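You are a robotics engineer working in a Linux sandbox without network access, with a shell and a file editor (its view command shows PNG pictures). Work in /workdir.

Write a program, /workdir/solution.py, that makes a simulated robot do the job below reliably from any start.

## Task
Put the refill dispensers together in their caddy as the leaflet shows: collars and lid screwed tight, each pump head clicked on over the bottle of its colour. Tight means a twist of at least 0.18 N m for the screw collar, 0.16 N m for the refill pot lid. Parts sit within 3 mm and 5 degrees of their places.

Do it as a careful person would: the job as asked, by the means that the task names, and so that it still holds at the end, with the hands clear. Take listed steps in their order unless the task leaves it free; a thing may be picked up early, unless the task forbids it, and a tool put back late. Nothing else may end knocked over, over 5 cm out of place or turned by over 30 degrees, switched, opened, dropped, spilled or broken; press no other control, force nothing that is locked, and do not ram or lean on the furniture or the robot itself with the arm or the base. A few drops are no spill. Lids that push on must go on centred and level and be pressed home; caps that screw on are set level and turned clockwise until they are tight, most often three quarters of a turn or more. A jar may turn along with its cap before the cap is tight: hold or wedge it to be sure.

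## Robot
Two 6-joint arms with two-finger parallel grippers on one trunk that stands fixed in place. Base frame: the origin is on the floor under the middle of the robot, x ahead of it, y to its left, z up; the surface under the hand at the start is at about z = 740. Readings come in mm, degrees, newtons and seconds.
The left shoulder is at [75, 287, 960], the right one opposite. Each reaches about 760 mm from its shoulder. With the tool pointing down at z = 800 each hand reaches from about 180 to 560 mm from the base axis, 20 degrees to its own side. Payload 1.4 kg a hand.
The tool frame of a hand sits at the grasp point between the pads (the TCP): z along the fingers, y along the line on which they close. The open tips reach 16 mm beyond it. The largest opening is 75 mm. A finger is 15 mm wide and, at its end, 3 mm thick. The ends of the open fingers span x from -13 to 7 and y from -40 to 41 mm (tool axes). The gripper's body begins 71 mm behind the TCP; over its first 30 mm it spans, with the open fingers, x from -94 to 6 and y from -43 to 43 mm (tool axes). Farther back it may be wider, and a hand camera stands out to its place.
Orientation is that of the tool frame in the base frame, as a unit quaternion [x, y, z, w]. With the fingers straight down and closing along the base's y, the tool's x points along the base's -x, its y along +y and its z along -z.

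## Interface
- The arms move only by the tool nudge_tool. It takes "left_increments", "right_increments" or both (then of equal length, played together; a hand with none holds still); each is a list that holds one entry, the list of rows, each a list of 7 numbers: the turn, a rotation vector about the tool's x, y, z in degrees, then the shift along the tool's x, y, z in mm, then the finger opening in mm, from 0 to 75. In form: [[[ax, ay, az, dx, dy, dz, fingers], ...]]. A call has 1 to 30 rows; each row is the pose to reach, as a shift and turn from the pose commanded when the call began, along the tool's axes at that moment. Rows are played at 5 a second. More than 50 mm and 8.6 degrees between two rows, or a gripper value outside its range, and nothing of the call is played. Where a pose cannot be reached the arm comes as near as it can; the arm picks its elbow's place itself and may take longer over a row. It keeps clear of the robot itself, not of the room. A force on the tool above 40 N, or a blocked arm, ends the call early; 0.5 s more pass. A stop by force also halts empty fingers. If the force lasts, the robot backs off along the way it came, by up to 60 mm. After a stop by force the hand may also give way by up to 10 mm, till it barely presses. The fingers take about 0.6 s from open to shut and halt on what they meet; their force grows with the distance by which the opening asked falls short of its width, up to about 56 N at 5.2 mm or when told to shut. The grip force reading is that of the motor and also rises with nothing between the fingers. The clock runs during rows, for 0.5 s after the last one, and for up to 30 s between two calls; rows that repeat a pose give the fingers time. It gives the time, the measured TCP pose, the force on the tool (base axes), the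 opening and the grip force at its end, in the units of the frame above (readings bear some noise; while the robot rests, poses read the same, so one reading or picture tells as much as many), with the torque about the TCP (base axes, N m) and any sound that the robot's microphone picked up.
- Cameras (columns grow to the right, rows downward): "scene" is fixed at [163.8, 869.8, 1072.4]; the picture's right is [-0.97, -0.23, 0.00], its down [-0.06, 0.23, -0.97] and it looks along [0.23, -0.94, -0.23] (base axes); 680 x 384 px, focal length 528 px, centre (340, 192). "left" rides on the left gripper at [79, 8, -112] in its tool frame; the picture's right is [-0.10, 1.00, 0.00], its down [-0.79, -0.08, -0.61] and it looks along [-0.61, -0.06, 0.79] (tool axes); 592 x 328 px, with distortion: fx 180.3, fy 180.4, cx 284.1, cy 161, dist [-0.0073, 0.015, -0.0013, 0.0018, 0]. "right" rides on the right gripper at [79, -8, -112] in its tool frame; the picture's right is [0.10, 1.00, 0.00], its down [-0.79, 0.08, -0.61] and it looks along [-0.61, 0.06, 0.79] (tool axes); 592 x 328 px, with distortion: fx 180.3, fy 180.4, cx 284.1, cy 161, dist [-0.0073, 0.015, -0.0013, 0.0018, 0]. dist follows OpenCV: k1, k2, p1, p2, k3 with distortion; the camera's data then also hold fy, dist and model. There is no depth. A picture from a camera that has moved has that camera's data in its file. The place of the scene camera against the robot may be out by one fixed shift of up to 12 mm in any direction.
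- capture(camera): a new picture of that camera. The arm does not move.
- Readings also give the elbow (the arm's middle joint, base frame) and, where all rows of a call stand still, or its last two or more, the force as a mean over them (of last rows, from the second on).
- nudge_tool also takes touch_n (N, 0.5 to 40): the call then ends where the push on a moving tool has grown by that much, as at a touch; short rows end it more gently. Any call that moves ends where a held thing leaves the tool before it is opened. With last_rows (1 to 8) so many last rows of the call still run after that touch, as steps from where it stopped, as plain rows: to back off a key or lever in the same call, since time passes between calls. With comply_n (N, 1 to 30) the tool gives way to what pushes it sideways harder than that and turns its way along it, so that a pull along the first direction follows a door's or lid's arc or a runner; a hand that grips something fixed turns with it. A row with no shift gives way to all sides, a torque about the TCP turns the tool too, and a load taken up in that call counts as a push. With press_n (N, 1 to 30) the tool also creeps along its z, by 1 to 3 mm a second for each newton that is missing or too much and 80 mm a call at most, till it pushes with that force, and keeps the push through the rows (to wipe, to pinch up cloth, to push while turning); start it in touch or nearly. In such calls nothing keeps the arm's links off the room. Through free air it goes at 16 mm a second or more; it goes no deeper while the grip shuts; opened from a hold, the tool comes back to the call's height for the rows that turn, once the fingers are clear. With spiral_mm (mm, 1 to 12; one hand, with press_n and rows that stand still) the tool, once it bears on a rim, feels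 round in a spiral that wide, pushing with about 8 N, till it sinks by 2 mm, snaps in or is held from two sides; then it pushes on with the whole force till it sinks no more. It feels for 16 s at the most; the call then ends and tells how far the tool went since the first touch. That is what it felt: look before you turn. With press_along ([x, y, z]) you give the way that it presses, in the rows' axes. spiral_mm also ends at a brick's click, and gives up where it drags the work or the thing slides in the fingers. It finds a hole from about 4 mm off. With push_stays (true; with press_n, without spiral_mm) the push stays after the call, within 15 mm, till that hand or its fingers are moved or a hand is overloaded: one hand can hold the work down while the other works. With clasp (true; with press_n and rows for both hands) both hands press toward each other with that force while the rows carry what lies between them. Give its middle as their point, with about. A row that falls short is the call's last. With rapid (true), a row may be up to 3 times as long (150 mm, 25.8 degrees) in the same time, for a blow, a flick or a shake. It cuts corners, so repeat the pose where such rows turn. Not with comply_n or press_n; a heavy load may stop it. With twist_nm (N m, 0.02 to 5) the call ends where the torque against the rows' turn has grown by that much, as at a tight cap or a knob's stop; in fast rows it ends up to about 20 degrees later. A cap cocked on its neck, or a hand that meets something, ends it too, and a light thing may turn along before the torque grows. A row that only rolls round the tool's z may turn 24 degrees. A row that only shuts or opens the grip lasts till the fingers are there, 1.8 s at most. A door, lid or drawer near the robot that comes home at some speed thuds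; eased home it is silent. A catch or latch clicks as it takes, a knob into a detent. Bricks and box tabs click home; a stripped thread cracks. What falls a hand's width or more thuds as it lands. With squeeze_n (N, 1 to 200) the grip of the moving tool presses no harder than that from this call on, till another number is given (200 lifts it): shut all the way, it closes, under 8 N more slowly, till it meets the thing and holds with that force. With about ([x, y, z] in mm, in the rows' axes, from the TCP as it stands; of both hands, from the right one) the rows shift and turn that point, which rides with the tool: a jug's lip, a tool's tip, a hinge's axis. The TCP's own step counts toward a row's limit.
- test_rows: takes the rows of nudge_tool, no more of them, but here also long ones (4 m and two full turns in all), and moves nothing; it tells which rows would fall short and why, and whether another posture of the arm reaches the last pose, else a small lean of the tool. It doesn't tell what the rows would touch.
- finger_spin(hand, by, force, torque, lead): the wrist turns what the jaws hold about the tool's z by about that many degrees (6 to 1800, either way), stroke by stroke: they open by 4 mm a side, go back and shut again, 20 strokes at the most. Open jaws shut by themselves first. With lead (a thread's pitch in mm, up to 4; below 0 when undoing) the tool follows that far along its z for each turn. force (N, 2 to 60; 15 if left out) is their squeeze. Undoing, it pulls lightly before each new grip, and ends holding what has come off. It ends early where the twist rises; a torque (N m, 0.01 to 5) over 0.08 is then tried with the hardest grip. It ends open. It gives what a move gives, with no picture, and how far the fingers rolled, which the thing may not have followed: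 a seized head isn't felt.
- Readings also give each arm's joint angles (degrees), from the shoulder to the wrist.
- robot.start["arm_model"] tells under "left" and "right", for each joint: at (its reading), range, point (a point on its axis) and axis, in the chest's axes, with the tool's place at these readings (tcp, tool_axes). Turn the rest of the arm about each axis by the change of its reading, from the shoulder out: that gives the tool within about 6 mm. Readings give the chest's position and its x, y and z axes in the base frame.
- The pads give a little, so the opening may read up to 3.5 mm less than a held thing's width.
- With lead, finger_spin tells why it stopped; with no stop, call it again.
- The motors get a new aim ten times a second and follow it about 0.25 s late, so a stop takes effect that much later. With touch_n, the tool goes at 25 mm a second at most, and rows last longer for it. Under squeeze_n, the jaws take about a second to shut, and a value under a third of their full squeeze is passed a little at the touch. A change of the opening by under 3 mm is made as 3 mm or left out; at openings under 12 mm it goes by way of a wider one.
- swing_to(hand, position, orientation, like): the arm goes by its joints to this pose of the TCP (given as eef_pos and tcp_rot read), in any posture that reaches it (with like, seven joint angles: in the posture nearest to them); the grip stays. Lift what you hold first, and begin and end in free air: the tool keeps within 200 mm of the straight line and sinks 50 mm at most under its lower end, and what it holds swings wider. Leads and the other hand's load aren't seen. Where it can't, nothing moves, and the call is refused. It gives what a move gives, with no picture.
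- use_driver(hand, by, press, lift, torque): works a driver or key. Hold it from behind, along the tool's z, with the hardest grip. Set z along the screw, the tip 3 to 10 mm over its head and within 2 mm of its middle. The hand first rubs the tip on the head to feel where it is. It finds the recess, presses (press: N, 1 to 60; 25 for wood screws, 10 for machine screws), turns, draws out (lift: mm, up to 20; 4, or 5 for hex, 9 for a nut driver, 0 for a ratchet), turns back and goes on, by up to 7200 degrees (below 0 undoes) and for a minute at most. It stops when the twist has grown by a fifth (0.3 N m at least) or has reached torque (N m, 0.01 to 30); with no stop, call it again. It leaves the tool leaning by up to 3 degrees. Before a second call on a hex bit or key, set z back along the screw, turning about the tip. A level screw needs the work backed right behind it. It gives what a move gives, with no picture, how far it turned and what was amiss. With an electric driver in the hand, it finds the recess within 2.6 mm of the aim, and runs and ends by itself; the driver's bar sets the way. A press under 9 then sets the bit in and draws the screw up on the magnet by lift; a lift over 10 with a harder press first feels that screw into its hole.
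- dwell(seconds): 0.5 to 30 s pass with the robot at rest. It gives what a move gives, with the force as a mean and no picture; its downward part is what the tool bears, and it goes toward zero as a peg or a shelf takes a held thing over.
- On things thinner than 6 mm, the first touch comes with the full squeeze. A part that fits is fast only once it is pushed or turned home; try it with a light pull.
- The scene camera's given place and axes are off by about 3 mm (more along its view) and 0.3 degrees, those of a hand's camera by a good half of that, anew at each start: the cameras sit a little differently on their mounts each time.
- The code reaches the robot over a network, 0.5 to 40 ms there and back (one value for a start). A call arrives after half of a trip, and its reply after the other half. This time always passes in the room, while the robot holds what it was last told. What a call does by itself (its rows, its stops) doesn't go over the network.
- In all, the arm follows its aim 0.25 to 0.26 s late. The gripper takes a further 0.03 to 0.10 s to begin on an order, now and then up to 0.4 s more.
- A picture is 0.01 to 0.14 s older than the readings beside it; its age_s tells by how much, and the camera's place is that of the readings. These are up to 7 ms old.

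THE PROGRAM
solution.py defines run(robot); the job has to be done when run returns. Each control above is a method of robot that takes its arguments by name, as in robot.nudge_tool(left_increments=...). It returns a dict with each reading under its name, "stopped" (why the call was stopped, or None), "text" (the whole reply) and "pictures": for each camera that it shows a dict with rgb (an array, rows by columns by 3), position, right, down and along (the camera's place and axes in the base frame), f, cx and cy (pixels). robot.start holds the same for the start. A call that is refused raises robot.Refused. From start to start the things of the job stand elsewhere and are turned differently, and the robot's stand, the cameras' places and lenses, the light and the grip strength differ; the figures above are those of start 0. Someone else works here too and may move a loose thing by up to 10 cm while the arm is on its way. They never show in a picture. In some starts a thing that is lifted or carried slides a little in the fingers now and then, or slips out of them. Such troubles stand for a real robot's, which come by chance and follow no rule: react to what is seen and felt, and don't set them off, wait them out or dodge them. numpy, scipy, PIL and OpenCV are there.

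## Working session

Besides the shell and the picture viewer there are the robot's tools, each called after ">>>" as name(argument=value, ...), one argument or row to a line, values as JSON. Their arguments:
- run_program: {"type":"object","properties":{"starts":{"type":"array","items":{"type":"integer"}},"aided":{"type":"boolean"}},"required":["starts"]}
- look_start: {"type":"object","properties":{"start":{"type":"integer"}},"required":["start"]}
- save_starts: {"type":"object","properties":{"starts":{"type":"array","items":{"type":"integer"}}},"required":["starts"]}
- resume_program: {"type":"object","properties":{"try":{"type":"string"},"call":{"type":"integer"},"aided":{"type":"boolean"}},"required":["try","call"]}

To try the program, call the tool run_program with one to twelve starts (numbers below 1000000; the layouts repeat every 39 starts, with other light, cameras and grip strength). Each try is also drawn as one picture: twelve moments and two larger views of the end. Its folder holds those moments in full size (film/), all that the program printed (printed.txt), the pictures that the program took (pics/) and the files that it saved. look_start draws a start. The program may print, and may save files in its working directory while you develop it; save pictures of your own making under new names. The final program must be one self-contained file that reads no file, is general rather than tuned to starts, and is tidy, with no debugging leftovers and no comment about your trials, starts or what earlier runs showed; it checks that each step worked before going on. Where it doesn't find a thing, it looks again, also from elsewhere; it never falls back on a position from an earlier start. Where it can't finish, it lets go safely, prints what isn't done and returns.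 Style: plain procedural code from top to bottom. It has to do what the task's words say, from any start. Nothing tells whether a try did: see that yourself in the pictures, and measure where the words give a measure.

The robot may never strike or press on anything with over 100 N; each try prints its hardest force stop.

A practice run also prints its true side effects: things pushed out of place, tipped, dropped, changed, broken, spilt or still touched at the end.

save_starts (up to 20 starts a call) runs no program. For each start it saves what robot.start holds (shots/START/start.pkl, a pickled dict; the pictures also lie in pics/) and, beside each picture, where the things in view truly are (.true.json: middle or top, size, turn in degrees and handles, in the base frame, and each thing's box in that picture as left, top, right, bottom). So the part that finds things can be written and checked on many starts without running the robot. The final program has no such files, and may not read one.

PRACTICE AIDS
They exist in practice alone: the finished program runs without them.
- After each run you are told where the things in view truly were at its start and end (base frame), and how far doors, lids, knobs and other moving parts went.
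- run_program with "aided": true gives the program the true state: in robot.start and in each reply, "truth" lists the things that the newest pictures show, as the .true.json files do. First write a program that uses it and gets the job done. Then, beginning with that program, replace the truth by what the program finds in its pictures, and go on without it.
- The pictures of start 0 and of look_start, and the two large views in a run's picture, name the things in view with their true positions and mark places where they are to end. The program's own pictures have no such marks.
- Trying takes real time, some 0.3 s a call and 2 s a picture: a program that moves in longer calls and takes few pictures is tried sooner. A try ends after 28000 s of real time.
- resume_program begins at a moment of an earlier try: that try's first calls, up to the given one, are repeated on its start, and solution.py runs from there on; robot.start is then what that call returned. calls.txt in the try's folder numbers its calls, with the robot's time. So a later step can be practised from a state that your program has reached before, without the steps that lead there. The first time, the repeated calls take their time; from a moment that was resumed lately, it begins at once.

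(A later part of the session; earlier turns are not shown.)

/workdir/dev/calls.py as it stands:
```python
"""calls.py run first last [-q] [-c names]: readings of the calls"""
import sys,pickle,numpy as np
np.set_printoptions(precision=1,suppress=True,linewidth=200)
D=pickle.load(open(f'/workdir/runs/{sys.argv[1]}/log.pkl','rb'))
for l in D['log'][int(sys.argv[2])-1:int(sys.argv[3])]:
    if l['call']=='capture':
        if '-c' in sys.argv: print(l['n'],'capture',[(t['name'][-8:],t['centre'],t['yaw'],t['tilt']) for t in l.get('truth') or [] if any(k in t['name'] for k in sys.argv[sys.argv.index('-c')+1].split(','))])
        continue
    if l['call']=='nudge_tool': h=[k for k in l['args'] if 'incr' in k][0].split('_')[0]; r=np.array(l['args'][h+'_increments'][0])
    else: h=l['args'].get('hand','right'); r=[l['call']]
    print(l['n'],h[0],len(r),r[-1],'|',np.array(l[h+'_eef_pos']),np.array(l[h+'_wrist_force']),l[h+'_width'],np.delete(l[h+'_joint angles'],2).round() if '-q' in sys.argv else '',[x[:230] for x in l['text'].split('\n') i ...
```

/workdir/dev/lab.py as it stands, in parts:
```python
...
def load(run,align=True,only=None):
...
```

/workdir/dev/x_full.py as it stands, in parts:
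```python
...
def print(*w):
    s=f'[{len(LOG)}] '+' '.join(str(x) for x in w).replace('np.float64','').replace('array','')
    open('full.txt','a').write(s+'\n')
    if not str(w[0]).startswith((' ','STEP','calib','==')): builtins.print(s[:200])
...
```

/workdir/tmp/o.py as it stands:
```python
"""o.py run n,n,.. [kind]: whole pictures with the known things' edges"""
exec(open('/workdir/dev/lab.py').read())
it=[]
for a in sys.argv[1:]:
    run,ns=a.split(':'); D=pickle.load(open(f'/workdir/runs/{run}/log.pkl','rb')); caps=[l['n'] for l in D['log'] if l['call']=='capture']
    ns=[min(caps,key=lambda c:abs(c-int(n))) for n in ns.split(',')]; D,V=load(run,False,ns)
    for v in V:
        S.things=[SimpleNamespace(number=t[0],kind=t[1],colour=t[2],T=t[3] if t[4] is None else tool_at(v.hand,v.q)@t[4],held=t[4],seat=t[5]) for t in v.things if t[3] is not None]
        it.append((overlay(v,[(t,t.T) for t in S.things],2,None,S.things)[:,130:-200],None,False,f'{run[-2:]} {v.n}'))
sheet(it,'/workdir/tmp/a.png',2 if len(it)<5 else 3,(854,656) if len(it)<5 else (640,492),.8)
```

```bash
cd /workdir; export OMP_NUM_THREADS=1 OPENBLAS_NUM_THREADS=1; python3 dev/calls.py 049_start51 728 748 -q | cut -c1-200 | grep -v capture; python3 dev/calls.py 049_start51 784 792 -q | cut -c1-200 | grep -v capture; rm -f tmp/a.png; python3 tmp/o.py 049_start51:738,793
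```

```text
728 l 30 [  18.    -7.   -94.6   92.3 -161.  -114.6    0. ] | [334.4  38.5 931.3] [ 7.1 -9.6  2.4] 16.5 [ 47.  40.  62.  83.  91. -24.] 
729 l 20 [ 12.8   6.3 -73.1  63.   -0.3  13.7   0. ] | [309.6  98.  926.4] [-0.5 -0.3  2.8] 16.5 [30. 30. 83. 79. 81. 33.] 
731 l 3 [0.  0.  0.1 0.7 0.4 0.3 0. ] | [309.6  98.3 926.7] [1.2 0.1 0.3] 16.5 [30. 30. 83. 79. 81. 33.] 
733 l 11 [ 0.2  0.3 -0.2 -6.3  1.1 19.3  0. ] | [311.   98.8 908.1] [0.2 0.4 0.8] 16.5 [30. 31. 86. 75. 80. 33.] 
734 l 3 [ 0.5 -0.6  0.2  0.5 -0.  -2.1  0. ] | [311.   98.8 907.4] [ 0.4 -0.4 -0.4] 16.5 [30. 31. 86. 74. 80. 33.] 
735 l 3 [ 0.2 -0.1 -0.1 -0.2 -0.1 -0.6  0. ] | [311.1  98.9 907.4] [-1.2  0.3 -0.3] 16.5 [30. 31. 86. 74. 80. 33.] 
736 l 3 [ 0.2 -0.  -0.  -0.  -0.1 -0.7  0. ] | [309.8  98.6 906.5] [-3.8  2.8 -1.2] 16.5 [30. 30. 87. 74. 80. 33.] 
737 l 2 [-0.8  0.6 -0.2 -0.1  2.4  3.5  0. ] | [310.5  99.6 906.3] [-1.4  0.7  0.5] 16.5 [29. 30. 87. 74. 80. 33.] 
739 l 4 [-0.2 -0.   0.3  0.8 -3.5  3.8  0. ] | [309.4  96.6 904.3] [0.3 0.6 0.8] 16.5 [30. 31. 87. 74. 80. 33.] 
740 l 3 [ 0.3 -0.3 -0.  -0.9  2.8 -1.2  0. ] | [308.5  98.8 902.2] [ 1.7 -0.6 -0.1] 16.5 [30. 31. 88. 74. 80. 33.] 
741 l 2 [ 0.1 -0.2  0.1 -0.7  0.1 -0.4  0. ] | [308.7  99.1 902.1] [ 0.5 -1.2  0. ] 16.5 [30. 31. 88. 73. 80. 33.] 
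742 l 6 [-0.3  0.4 -0.7 -0.9 -1.4  6.1  0. ] | [308.9  97.9 899.2] [-0.9  0.3  0.2] 16.5 [30. 31. 88. 73. 80. 33.] 
743 l 3 [-0.1 -0.7  0.5 -2.  -0.8  0.7  0. ] | [310.7  97.2 897.4] [-5.7  3.  -0.7] 16.5 [30. 31. 88. 72. 81. 33.] 
744 l 24 [-0.1 -0.3  0.  -2.   0.1  2.   0. ] | [311.   97.3 897.1] [ 2.5 -0.6  3. ] 16.5 [30. 31. 88. 72. 80. 33.] 
745 l 6 [ -0.8  -1.8   0.2 -14.2  -1.5  11.9   0. ] | [313.1  97.1 895.4] [-2.7  1.7  5.8] 16.5 [30. 32. 87. 73. 81. 33.] 
746 l 6 [ -0.7  -1.6   0.1 -11.3   0.2  10.    0. ] | [313.7  97.1 895.1] [-1.8  1.5 10.2] 16.5 [30. 32. 86. 73. 81. 33.] 
747 l 5 [-0.6 -1.3  0.1 -7.8  0.5  8.3  0. ] | [314.   97.2 894.2] [-3.   1.4 15.4] 16.5 [30. 33. 86. 73. 81. 33.] 
748 l 5 [-0.6 -1.3  0.1 -7.2  0.6  8.5  0. ] | [314.7  97.4 893.7] [-1.8 -0.3 18.4] 16.5 [30. 33. 86. 73. 81. 33.] 
784 l 7 [-0.4  0.4 -0.1 -0.5 -1.4  6.   0. ] | [308.   96.8 900.6] [ 0.8 -0.6 -0.5] 16.5 [30. 31. 88. 73. 80. 34.] 
785 l 3 [-0.1 -0.8  0.2 -2.9  0.2  0.5  0. ] | [309.8  96.5 898.2] [-1.2  0.  -0.3] 16.5 [30. 31. 88. 72. 80. 34.] 
786 l 24 [-0.1 -0.3  0.  -2.   0.1  2.   0. ] | [310.7  97.5 895.8] [ 1.9 -1.5 -0.2] 16.5 [30. 31. 88. 72. 81. 33.] 
787 l 6 [ -0.8  -1.8   0.1 -15.3  -0.9  11.6   0. ] | [313.5  97.8 892.9] [-5.2  2.9  4.9] 16.5 [30. 32. 87. 72. 81. 33.] 
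788 l 6 [ -0.7  -1.6   0.1 -12.3   0.6   9.9   0. ] | [314.9  97.9 890.8] [-5.2  1.1  9.5] 16.5 [30. 33. 86. 73. 81. 33.] 
789 l 5 [-0.6 -1.3  0.1 -8.   0.3  8.3  0. ] | [315.   98.3 889.5] [-4.1  1.7 12. ] 16.5 [30. 33. 86. 73. 81. 33.] 
790 l 7 [  1.1   5.4  -0.1  29.   -0.7 -31.5   0. ] | [314.3  97.4 892.6] [ 3.7 -3.2 -0.6] 16.5 [30. 33. 86. 73. 81. 33.] 
791 l 2 [ 0.   0.   0.   0.   0.   0.  28.5] | [313.9  96.3 892.7] [-2.2  1.   0.5] 28.4 [30. 33. 86. 74. 81. 33.] 
792 l 8 [  0.1   0.4  -0.4  11.9  -1.3 -41.3  28.5] | [315.9  95.1 932.6] [-0.5  0.5 -0.9] 28.4 [30. 32. 78. 82. 81. 33.] 
```

View /workdir/tmp/a.png

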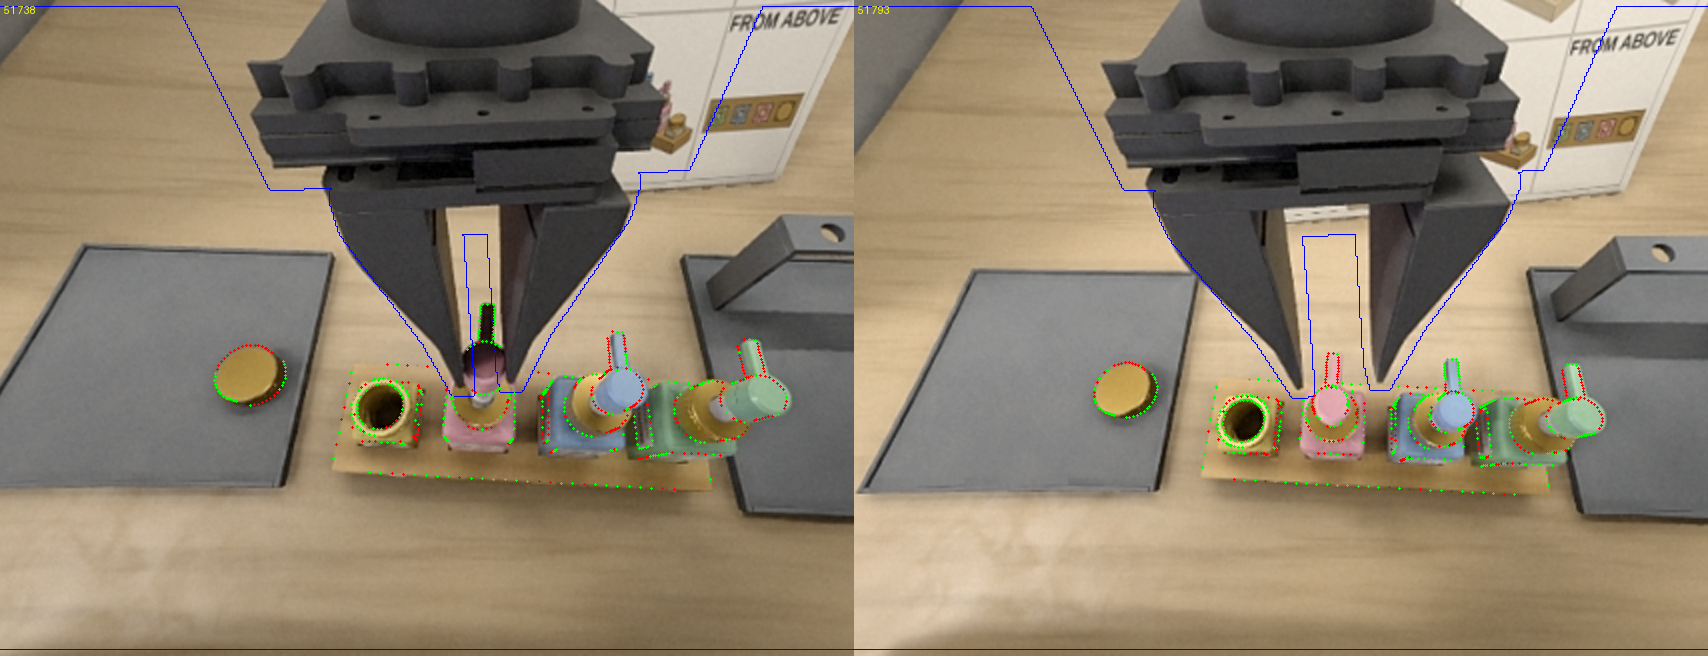

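```bash
cd /workdir; export OMP_NUM_THREADS=1 OPENBLAS_NUM_THREADS=1; sed -n '/^\[276\]/,/^\[507\]/p' runs/049_start56/full.txt | grep -v "refit\|^ \[\|wiggle" | cut -c1-185 | awk '!/find/ || c++<7' | head -48; python3 - <<'EOF'
import pickle
D=pickle.load(open('/workdir/runs/049_start56/log.pkl','rb')); last=None
for l in D['log'][276:470]:
    if l['call']=='capture':
        x=[(t['centre'],t['yaw'],t['tilt']) for t in l['truth'] if t['name']=='pump insert' and t['centre'][1]>-330]
        if x and x!=last: print(l['n'],x,end='; '); last=x
EOF
```

```text
[276] DROP insert [ 532.09 -251.14  870.12]
[278] an insert into the green bottle: it has slipped out of the fingers
[285]   find insert white []
[285]   find insert white [(0.79, 0.76, [548.0, -249.0], 84), (0.3, 0.76, [460.0, -315.0], 84), (0.46, 0.45, [697.0, 82.0], 84), (0.33, 0.55, [711.0, 157.0], 84), (0.31, 0.55, [646.0, 7
[289]   find insert white [(0.81, 0.72, [548.0, -249.0], 84), (0.33, 0.72, [461.0, -313.0], 84)]
[289]  plan insert white [ 504.36 -280.77  756.23] 84 -54 3 24 [((12.7), 'right', (90, (-30.0), 0), (45, (-30.0), 0), ([ 343.89, -109.68,  762.43]), 0)]
[297]   shut 10.9 [ 1.43 -0.65 -0.82  0.68 -0.09  0.57]
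[308]   load insert 39 0.24 -0.001 [ 0.05  0.12 -0.    0.01  0.03  0.  ] 10.8
[316]   hover [ 0.31 -0.4  35.08 -0.14 -0.07  0.22]
[318]   touch [ 1.88  2.36 29.76  0.33 -0.41  0.1 ]
[321]   down [ 2.13  4.23 21.89  0.46 -0.15 -0.14]
[322]   down [ 4.98  4.75 18.84  0.23 -0.61 -0.  ]
[323]   down [ 7.9   6.38 17.75 -0.07 -0.85  0.32]
[324]   down [ 9.81  6.13 17.09 -0.29 -0.68  0.27]
[328]   seat False [0. 0. 0. 0. 0. 0.]
[331]   seat False [0. 0. 0. 0. 0. 0.]
[333]   seat False [0. 0. 0. 0. 0. 0.]
[333] an insert into the green bottle: it does not sit in its place
[345]   find insert white []
[345]   find insert white [(0.84, 0.58, [420.0, -180.0], 84), (0.44, 0.64, [649.0, 32.0], 84), (0.39, 0.64, [664.0, -73.0], 84), (0.4, 0.58, [518.0, -224.0], 84), (0.35, 0.55, [246.0, -
[349]   find insert white [(0.78, 0.63, [419.0, -179.0], 84), (0.36, 0.63, [519.0, -219.0], 84)]
[349]  plan insert white [ 468.15 -200.38  748.23] 84 67 0 24 []
[349]  drag 4.099442446693657 right [[  -0.28   -0.68    0.68  519.81]
[358]   find insert white [(0.7, 0.65, [375.0, -151.0], 84), (0.37, 0.65, [468.0, -208.0], 84)]
[362]  plan insert white [ 420.07 -178.69  748.23] 84 58 0 24 []
[362]  drag 3.1962816440231183 right [[  -0.55    0.59    0.59  440.93]
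[379]  plan insert white [ 409.   -191.09  748.23] 84 51 0 24 []
[379]  drag 38.1523577811518 right [[  -0.53    0.6     0.6   425.53]
[402]  plan insert white [ 393.12 -204.6   748.23] 84 66 0 24 []
[402]  drag 32.07080466875476 left [[   0.45    0.63    0.63  441.45]
[420]  plan insert white [ 319.69 -178.41  748.23] 84 77 0 24 []
[420]  drag 6.728759930973764 right [[  -0.42    0.64    0.64  359.39]
[454]  plan insert white [ 298.23 -186.34  748.23] 84 71 0 24 []
[454]  drag 22.222107205932346 left [[   1.     -0.05   -0.05  297.03]
[464] an insert into the green bottle: no grip takes it there
283 [([489.0, -294.0, 756.0], -60.0, 83)]; 297 [([488.0, -294.0, 757.0], -60.0, 85)]; 301 [([348.0, -129.0, 921.0], 21.0, 26)]; 304 [([354.0, -120.0, 919.0], 21.0, 26)]; 306 [([344.0, -135.0, 917.0], 21.0, 26)]; 308 [([348.0, -128.0, 918.0], 21.0, 26)]; 314 [([351.0, -128.0, 843.0], 22.0, 27)]; 328 [([455.0, -213.0, 748.0], 67.0, 83)]; 358 [([409.0, -190.0, 748.0], 58.0, 84)]; 371 [([397.0, -202.0, 748.0], -161.0, 84)]; 390 [([381.0, -214.0, 748.0], -117.0, 84)]; 414 [([310.0, -186.0, 748.0], -106.0, 84)]; 432 [([288.0, -193.0, 748.0], -109.0, 84)]; 470 [([292.0, -168.0, 748.0], 91.0, 84)]; 
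```

```bash
cd /workdir; wc -l src/*.py; cat src/40_motion.py
```

```text
   191 src/10_geometry.py
   171 src/20_shapes.py
   186 src/30_vision.py
    31 src/35_colours.py
   179 src/40_motion.py
   137 src/50_calibration.py
   241 src/55_finding.py
   136 src/60_clear.py
   198 src/62_looking.py
   195 src/65_grips.py
   247 src/70_handling.py
    96 src/75_screwing.py
   250 src/80_job.py
  2258 total
# ---------------------------------------------------------------- moving

def read_pose(reply, hand):
    return pose(reply[hand + "_eef_pos"], Rotation.from_quat(reply[hand + "_tcp_rot"]).as_matrix())


def take(reply):
    """Keeps a reply's readings, and follows on which side of its backlash each joint lies."""
    S.reading = reply
    for hand in SIDE:
        q = np.delete(reply[hand + "_joint angles"], 2)
        J = jacobian(hand, q)
        weighted = J.T * [0.15, 0.15, 0.15, 0.6, 0.6, 0.6]
        q = q + np.linalg.solve(weighted @ J + np.eye(6), weighted @ difference(read_pose(reply, hand), forward(hand, q)))
        S.slack[hand] = np.clip(S.slack[hand] - (q - S.q.get(hand, q)), -BACKLASH, BACKLASH)
        S.q[hand] = q
    return reply


def call(control, **arguments):
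    try:
        return take(getattr(S.robot, control)(**arguments))
    except S.robot.Refused as refusal:
        raise Mishap(f"the robot has refused: {refusal}") from None


def tool(hand):
    return tool_at(hand, S.q[hand] + S.slack[hand])


def aim(hand):
    return tool_at(hand, S.aim[hand])


def width(hand):
    return S.reading[hand + "_width"]


def filled(hand, joints, shift=46.0, turn=8.2):
    """The joints from the aim on, with rows put in where a step is longer than this."""
    rows = [S.aim[hand]]
    for q in joints:
        step = difference(forward(hand, q), forward(hand, rows[-1]))
        count = int(max(np.linalg.norm(step[:3]) / shift, np.linalg.norm(step[3:]) / turn)) + 1
        rows += list(np.linspace(rows[-1], q, count + 1)[1:])
    return rows[1:]


def aim_here(hand):
    """Sets the robot's command, which is not known exactly after a call that ended early, to where the arm is."""
    S.aim[hand] = S.q[hand]
    T = forward(hand, S.aim[hand])
    call("swing_to", hand=hand, position=T[:3, 3].tolist(), orientation=Rotation.from_matrix(T[:3, :3]).as_quat().tolist(),
         like=S.reading[hand + "_joint angles"])
    note("  aim here", difference(forward(hand, S.q[hand]), T), width(hand))


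def play(hand, joints, opening=None, wait=0, **options):
    """Runs the arm through a list of joint readings; tells whether a twist that was asked for stopped it.

    The fingers go to their opening after so many rows as wait says.
    """
    joints, before = filled(hand, joints), S.opening[hand]
    S.opening[hand] = before if opening is None else float(opening)
    openings = [before] * wait + [S.opening[hand]] * len(joints)
    for first in range(0, len(joints), 30):
        back = inverse(forward(hand, S.aim[hand]))
        steps = [back @ forward(hand, q) for q in joints[first:first + 30]]
        rows = [[*rot_vector(D[:3, :3]).tolist(), *D[:3, 3].tolist(), fingers] for D, fingers in zip(steps, openings[first:])]
        reply = call("nudge_tool", **{hand + "_increments": [rows]}, **options)
        S.aim[hand] = joints[first:first + 30][-1]
        if reply["stopped"] or "out of reach" in reply["text"]:
            aim_here(hand)
            if not reply["stopped"]:
                raise Mishap("the arm has fallen short")
        if S.holding[hand] and width(hand) < 3:
            raise Mishap("it has slipped out of the fingers")
        if reply["stopped"] and "twist_nm" not in options:
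            raise Mishap("the arm has been stopped")
        if reply["stopped"]:
            return True
    return False


def check_way(hand):
    """Makes sure that the hand, which should have moved through free air, is not held up."""
    lag = difference(forward(hand, S.q[hand]), forward(hand, S.aim[hand] - S.load[hand]))[:3]
    if np.linalg.norm(lag) > 10 and np.linalg.norm(S.reading[hand + "_wrist_force"]) > 7.5:
        raise Mishap("something is in the way")


def eased(count):
    """Shares of a way that begins and ends gently."""
    t = np.arange(1, count + 1) / count
    return t - 0.7 * np.sin(2 * np.pi * t) / (2 * np.pi)


def straight(hand, A, B, pace=30.0):
    """The joints along a straight way at up to pace mm a row, or None where it leaves the reach."""
    step = difference(B, A)
    count = int(np.ceil(1.7 * max(np.linalg.norm(step[:3]) / pace, np.linalg.norm(step[3:]) / 7.0, 0.1)))
    joints = [joints_at(hand, moved(A, share * step)) for share in eased(count)]
    return joints if min(map(joint_room, joints)) > np.clip(joint_room(joints_at(hand, A)) - 0.5, -1.8, 0) else None


def sweep(hand, a, b):
    """The joints from a to b, each turning evenly."""
    poses = [forward(hand, a + share * (b - a)) for share in np.linspace(0, 1, 7)]
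    steps = np.array([difference(B, A) for A, B in zip(poses, poses[1:])])
    rows = max(np.linalg.norm(steps[:, :3], axis=1).max() / 44, np.linalg.norm(steps[:, 3:], axis=1).max() / 8, 0.1)
    return [a + share * (b - a) for share in eased(int(np.ceil(1.7 * 6 * rows)))]


def go(hand, T, opening=None, pace=30.0, **options):
    joints = straight(hand, aim(hand), T, pace)
    if joints is None:
        raise Mishap("a pose is out of reach")
    return play(hand, joints + joints[-1:], opening, **options)


def set_fingers(hand, opening, **options):
    return play(hand, [S.aim[hand]] * 2, opening, **options)


def look(hand):
    lens = S.robot.capture(camera=hand)["pictures"][hand]
    for holder, thing in S.holding.items():
        if thing is not None:
            thing.T = tool(holder) @ thing.held
    return make_view(hand, lens, S.q[hand] + S.slack[hand], width(hand))


def begin(robot):
    S.robot, S.q, S.wood, S.things, S.working, S.front_known = robot, {}, {}, [], None, False
    S.visited, S.failed = [], []  # the poses that this attempt at a step has gone to, and those of its failed attempts
    S.slack = {hand: np.zeros(6) for hand in SIDE}
    S.load = {hand: np.zeros(6) for hand in SIDE}
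    S.zero = {hand: np.zeros(6) for hand in SIDE}
    S.stand = {hand: np.eye(4) for hand in SIDE}
    S.flange = {hand: np.eye(4) for hand in SIDE}
    S.holding = {hand: None for hand in SIDE}
    take(robot.start)
    S.aim = dict(S.q)
    S.opening = {hand: 75.0 for hand in SIDE}


def lead_for(hand, q, force, point):
    """By how many degrees the aim has to lead the soft joints for a force at a point of the tool."""
    J = jacobian(hand, q + S.zero[hand], apply(forward(hand, q + S.zero[hand]), point))
    return np.degrees(J[:3].T @ force) / 1000 / STIFFNESS


def creep(hand, T, pace=4.0, bias=0.0):
    """A slow straight move from where the tool is, with friction and load made up for."""
    way = straight(hand, tool(hand), T, pace)
    if way is None:
        raise Mishap("a pose is out of reach")
    extra = (FRICTION + BACKLASH) * np.tanh((way[-1] - S.q[hand] - S.slack[hand]) / 0.12) + S.load[hand] + bias
    play(hand, [q + extra for q in way + way[-1:]])
    check_way(hand)


def settle(hand, T, tolerance=0.7, point=np.zeros(3), tries=7):
    """Creeps till a point that rides with the tool lies where pose T puts it, asking less with each try; gives the miss."""
    bias, before = np.zeros(6), 0.0
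    for attempt in range(tries + 1):
        miss = np.linalg.norm((apply(tool(hand), point) - apply(T, point)) * [1, 1, 0.5])
        if miss < tolerance + 0.3 * max(attempt - 2, 0) or attempt == tries or attempt > 3 and min(miss, before) > 3:
            return miss
        creep(hand, T, bias=bias)
        bias, before = np.clip(bias + 0.6 * (joints_at(hand, T) - S.q[hand] - S.slack[hand]), -0.5, 0.5), miss


def shift(hand, vector, pace=30.0, **options):
    """Moves the aim, and with it the tool, by a vector."""
    T = aim(hand)
    return go(hand, pose(T[:3, 3] + vector, T[:3, :3]), pace=pace, **options)
```

```bash
cd /workdir; cat src/70_handling.py
```

```text
# ---------------------------------------------------------------- taking and putting

SQUEEZE = {"bottle": 200, "pot": 200, "lid": 30, "collar": 30, "head": 200, "insert": 25, "caddy": 200}
WEIGHT = {"bottle": 0.8, "pot": 0.5, "lid": 0.1, "collar": 0.1, "head": 0.1, "insert": 0.1, "caddy": 1.5}


def held_pose(hand):
    return tool(hand) @ S.holding[hand].held


def measure_load(thing, views, T, before):
    """The pose of a thing in the fingers of a tool at T; it may have slid down and tipped about their line."""
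    others, swell = [other for other in things_of("rack", *RESTS) if other is not thing], SWELL[thing.kind]
    pads = pose(apply(T, [0, 0, GRIP[thing.kind][2]]), rot_z(bearing(T[:, 1]) - 90))
    tips = thing.kind in ("bottle", "pot", "insert")
    firm = fit_edges(thing, before, views, [0.15, 0.4, 0.15, 0.2, 0.2, 0.3], (2, 2), others, swell, pads)
    slid = max((fit_edges(thing, turned(raised(before, -slide), pads[:3, 3], tilt * pads[:3, 1]), views,
                          [0.15, 0.4, 2, 0.2, 2 if tips else 0.5, 0.3], (3, 2, 2), others, swell, pads)
                for slide in (0, 3, 6, 9, 12) for tilt in ((0, -4, 4) if tips else (0,))),
               key=lambda fit: fit.match - 0.006 * np.abs(difference(fit.T, before)[2:]).sum())
    drift = np.abs(difference(firm.T, before)[:3]).max()
    return slid if slid.match > max(firm.match + 0.1 - 0.15 * (drift > 1), 0.6) and slid.T[2, 3] < before[2, 3] + 1 else firm


def check_load(hand):
    """Measures anew how the held thing lies in the fingers; a thin insert is seen against three backgrounds."""
    thing, start, views = S.holding[hand], aim(hand), []
    for aside in (-9, 9, 0) if thing.kind == "insert" else (0,):
        if views or aside:
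            go(hand, start @ pose([0, aside, 0]))
        views.append(look(hand))
    for view in views:
        view.camera = views[-1].camera
    fit = measure_load(thing, views, tool(hand), held_pose(hand))
    note("  load", thing.kind, fit.count, round(fit.match, 2), round(fit.size, 3), difference(fit.T, held_pose(hand)), width(hand))
    thing.T, thing.held = fit.T, inverse(tool(hand)) @ fit.T
    return views[-1]


def shut_on(hand, expected, squeeze):
    """Shuts the fingers; opens them again where they do not hold something of the expected width."""
    opening = S.opening[hand]
    play(hand, [S.q[hand]] * 2, 0, 1, squeeze_n=squeeze)
    if not -5 < width(hand) - expected < 3 + expected / 12:
        found = width(hand)
        set_fingers(hand, opening)
        raise Mishap(f"the fingers shut to {found:.0f} mm instead of {expected:.0f} mm")


def pick(thing, plan):
    """Comes down on a thing with two looks on the way, grips it and lifts it."""
    hand, kind, views = plan.hand, thing.kind, []
    grip, size = grip_pose(kind, *plan.take), grip_width(kind, plan.take[0])

    def over(height):
        return raised(thing.T @ grip, height + sinking(thing.T @ grip, size, size + 17))

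    travel(hand, over(45), size + 17)
    for height, reaches in ((12, (6, 4, 3, 2, 2)), (0, (4, 3, 2, 2))):
        views.append(look(hand))
        if resight(thing, views[-1:], 4, reaches) is False or not in_rack(thing) and resight(thing, views, 2) is False:
            raise Mishap("it is not where it was")
        creep(hand, over(height), 12 if height else 4)
    settle(hand, over(0), 1.0)
    miss = difference(tool(hand), thing.T @ grip)
    if np.linalg.norm(miss[:2]) > 3.5 or miss[2] > 12:
        raise Mishap("the hand does not get down to it")
    if is_endwise(kind, plan.take[0]) and thing.T[2, 2] < 0.9:
        creep(hand, over(-6), 2)
    shut_on(hand, size, 20 if is_endwise(kind, plan.take[0]) else SQUEEZE[kind])
    T = tool(hand)
    thing.T = pose(-T[:3, 1] * (inverse(T) @ thing.T @ grip)[1, 3]) @ thing.T
    if kind in JARS:  # the pads have turned its flat sides their way
        thing.T = turned(thing.T, centre(thing), UP * difference(T, thing.T @ grip)[5])
        refit(thing, [look(hand)], [3, 3, 0.3, 0.1, 0.1, 0.2], scatter=4.5)
    else:  # a shallow grip may have squeezed it along the pads
        refit(thing, [look(hand)], standing(thing, 0.4 if in_rack(thing) else 1.5), scatter=5 if miss[2] > 6 else 1.5)
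    thing.home, thing.held, thing.seat, S.holding[hand] = thing.T, inverse(T) @ thing.T, None, thing
    note("  shut", width(hand), difference(thing.held, inverse(grip)))
    S.load[hand] = lead_for(hand, S.q[hand], UP * WEIGHT[kind], np.zeros(3))
    shift(hand, UP * (92 if in_rack(thing) else 25), pace=12)
    if kind != "insert":
        leave_rack(hand)
        check_load(hand)


def empty(hand):
    thing = S.holding[hand]
    thing.T = held_pose(hand)
    thing.held, S.holding[hand], S.load[hand] = None, None, np.zeros(6)


def leave_rack(hand):
    """Moves fingertips or a load that are under the rack's top out to the side on which the hand is."""
    T, balls = tool(hand), hand_balls(hand)
    tip, root = apply(inverse(S.bay.T) @ T, np.array([[0, 0, 0], [0, 0, -90]]))
    out = np.sign(root[1]) * S.bay.T[:3, 1]
    if tip[2] < 70 and gap_to(S.bay, placed(T, balls)) < 2:
        distance = next((d for d in range(5, 90, 5) if gap_to(S.bay, placed(pose(d * out) @ T, balls)) > 5), 90)
        go(hand, pose(distance * out + 5 * UP) @ T, pace=12)


def withdraw(hand, height):
    """Lifts the hand straight up, as far as the arm's reach lets it."""
    leave_rack(hand)
    for rise in range(int(height), 0, -5):
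        if straight(hand, aim(hand), raised(tool(hand), rise)):
            go(hand, raised(tool(hand), rise), pace=12)
            return


def let_go(hand, rise=45):
    opening = min(width(hand) + 12, 75)
    empty(hand)
    set_fingers(hand, opening)
    withdraw(hand, rise)


def bear(hand, T, force, radii=(0, 0), turns=0.0):
    """Pushes the held thing down with a force at its pose T, circling from one radius to the other."""
    held, rows = S.holding[hand].held, []
    shares = np.linspace(0, 1, int(7 * turns))
    offsets = [np.interp(s, (0, 1), radii) * heading(360 * turns * s) for s in shares] + [np.zeros(3)] * 3
    for offset in offsets:
        q = joints_at(hand, moved(T @ inverse(held), np.r_[offset, 0, 0, 0]))
        if joint_room(q) < 0:
            raise Mishap("a pose is out of reach")
        rows.append(q + S.load[hand] + lead_for(hand, q, -UP * force, held[:3, 3]))
    play(hand, filled(hand, rows, 5, 1.2))


def relax(hand):
    """Takes a push off slowly."""
    play(hand, filled(hand, [S.q[hand] + S.load[hand]] * 2, 8, 2))


def hold_at(hand, T, tolerance=0.6):
    """Brings the held thing to pose T; tells whether it has got there."""
    held = S.holding[hand].held
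    return settle(hand, T @ inverse(held), tolerance, held[:3, 3]) < 3


def set_down(hand, T, rest):
    """Puts the held thing on the table at pose T, from which it settles into the resting pose."""
    thing = S.holding[hand]
    T = resting(thing.kind, T[:3, :3], apply(rest, middle_of(thing.kind)))
    travel(hand, raised(T, 22) @ inverse(thing.held))
    check_load(hand)
    T = raised(T, max(sinking(T @ inverse(thing.held), width(hand), width(hand) + 12) - 2, 0))
    creep(hand, raised(T, 0.5) @ inverse(thing.held))
    bear(hand, T, 2 + WEIGHT[thing.kind])
    let_go(hand, 60)
    thing.T = rest


def drag(thing):
    """Pulls a thing that cannot be gripped where it is toward the robot, with the fingertips hooked over its top."""
    cost, hand, T, pull = plan_drag(thing)
    note(" drag", cost, hand, T, pull)
    if cost == np.inf:
        raise Mishap("no hand can get at it")
    end = pose(pull) @ T
    travel(hand, raised(end, 30), 0)
    creep(hand, raised(end, 3), 12)
    if settle(hand, raised(T, 1), 1.0, tries=4) < 4:
        way = straight(hand, raised(T, -3.5), raised(end, -3.5), 5) or [S.q[hand]]
        play(hand, filled(hand, [q + lead_for(hand, q, -4 * UP, 16 * UP) for q in way[:1] * 4 + way + way[-1:]], 8, 2))
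        thing.T = pose(0.8 * pull) @ thing.T
        relax(hand)
    withdraw(hand, 35)


def move_away(thing, hindered):
    """Stands a thing on a free spot far from the caddy and from the thing that it has hindered."""
    def places():
        room = room_map(thing)
        for other, distance in ((hindered, 170), (S.caddy, 190)):
            room = room * (np.hypot(XS[:, None] - other.T[0, 3], YS - other.T[1, 3]) > distance)
        return [place for yaw in range(0, 360, 45) for place in free_places(thing, rot_z(yaw) @ thing.T[:3, :3], room, 3)]

    plan = fetch(thing, places, False, False)
    set_down(plan.hand, plan.goal @ plan.turn, plan.goal)


def fetch(thing, goals, seated, may_clear=True):
    """Takes a thing up so that it can be put at one of the goals; where no grip does, it or what hinders is moved first."""
    kind = thing.kind
    for _ in range(6):
        locate_caddy() if thing is S.caddy else locate(thing)
        takes, ends = stances(thing, [(0, thing.T)], False), endings(kind, stances(thing, goals(), True, seated))
        plan = link(kind, takes, {} if is_two_faced(kind, thing.T) else ends)
        relay = plan_relay(thing, takes, ends) if plan.cost > 14 else SimpleNamespace(cost=np.inf)
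        note(" plan", thing.kind, thing.colour, centre(thing), round(tilt_of(thing.T)), round(bearing(thing.T[:, 0])), len(takes), len(ends),
             [(round(p.cost, 1), p.hand, p.take, p.put, p.goal[:3, 3], round(tilt_of(p.goal))) for p in (plan, relay) if hasattr(p, "hand")])
        if plan.cost < relay.cost + 6:
            pick(thing, plan)
            return plan
        if relay.cost < np.inf:
            pick(thing, relay)
            set_down(relay.hand, relay.goal @ relay.turn, relay.goal)
        elif may_clear and not takes and (other := in_the_way(thing)) is not None:
            move_away(other, thing)
        elif ends and not in_rack(thing):
            drag(thing)
        else:
            break
    raise Mishap("no grip takes it there")


def put_aside(hand):
    """Puts the held thing on a free spot of the table, or an insert back into the rack."""
    thing = S.holding[hand]
    if thing.kind == "insert" and thing.home[2, 2] > 0.9:
        base = raised(thing.home, -REST["insert"])
        travel(hand, raised(base, HOVER["insert"][0]) @ inverse(thing.held))
        if not (descend(hand, base) and hold_at(hand, raised(base, CATCH["insert"] + 3)) and feel_in(hand, base)):
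            raise Mishap("it does not go back into the rack")
        let_go(hand)
        return
    thing.T, room = held_pose(hand), room_map(thing)
    places = [(cost + stance_cost(hand, T @ inverse(thing.held), width(hand) + 12, RISE[thing.kind][1]), T)
              for yaw in range(0, 360, 45) for cost, T in free_places(thing, rot_z(yaw) @ thing.home[:3, :3], room, 3)]
    cost, T = min(places, key=lambda place: place[0], default=(np.inf, None))
    if cost == np.inf:
        raise Mishap("there is no place to put it")
    set_down(hand, T, T)


def recover():
    """Gets the hands empty and clear after a mishap; tells whether they are."""
    try:
        for hand in sorted(SIDE, key=lambda hand: hand != S.working):
            thing = S.holding[hand]
            if thing is not None and width(hand) < 3:
                empty(hand)
                thing.T = resting(thing.kind, RESTS[thing.kind][0], centre(thing))
            if hand == S.working:
                relax(hand)
                if S.holding[hand] is None and S.opening[hand] == 0:
                    set_fingers(hand, min(width(hand) + 12, 75))
                withdraw(hand, 50 if S.holding[hand] is None else RISE[thing.kind][1])
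            if S.holding[hand] is not None:
                put_aside(hand)
    except Mishap as mishap:
        print(f"getting clear: {mishap}")
        return False
    return True
```

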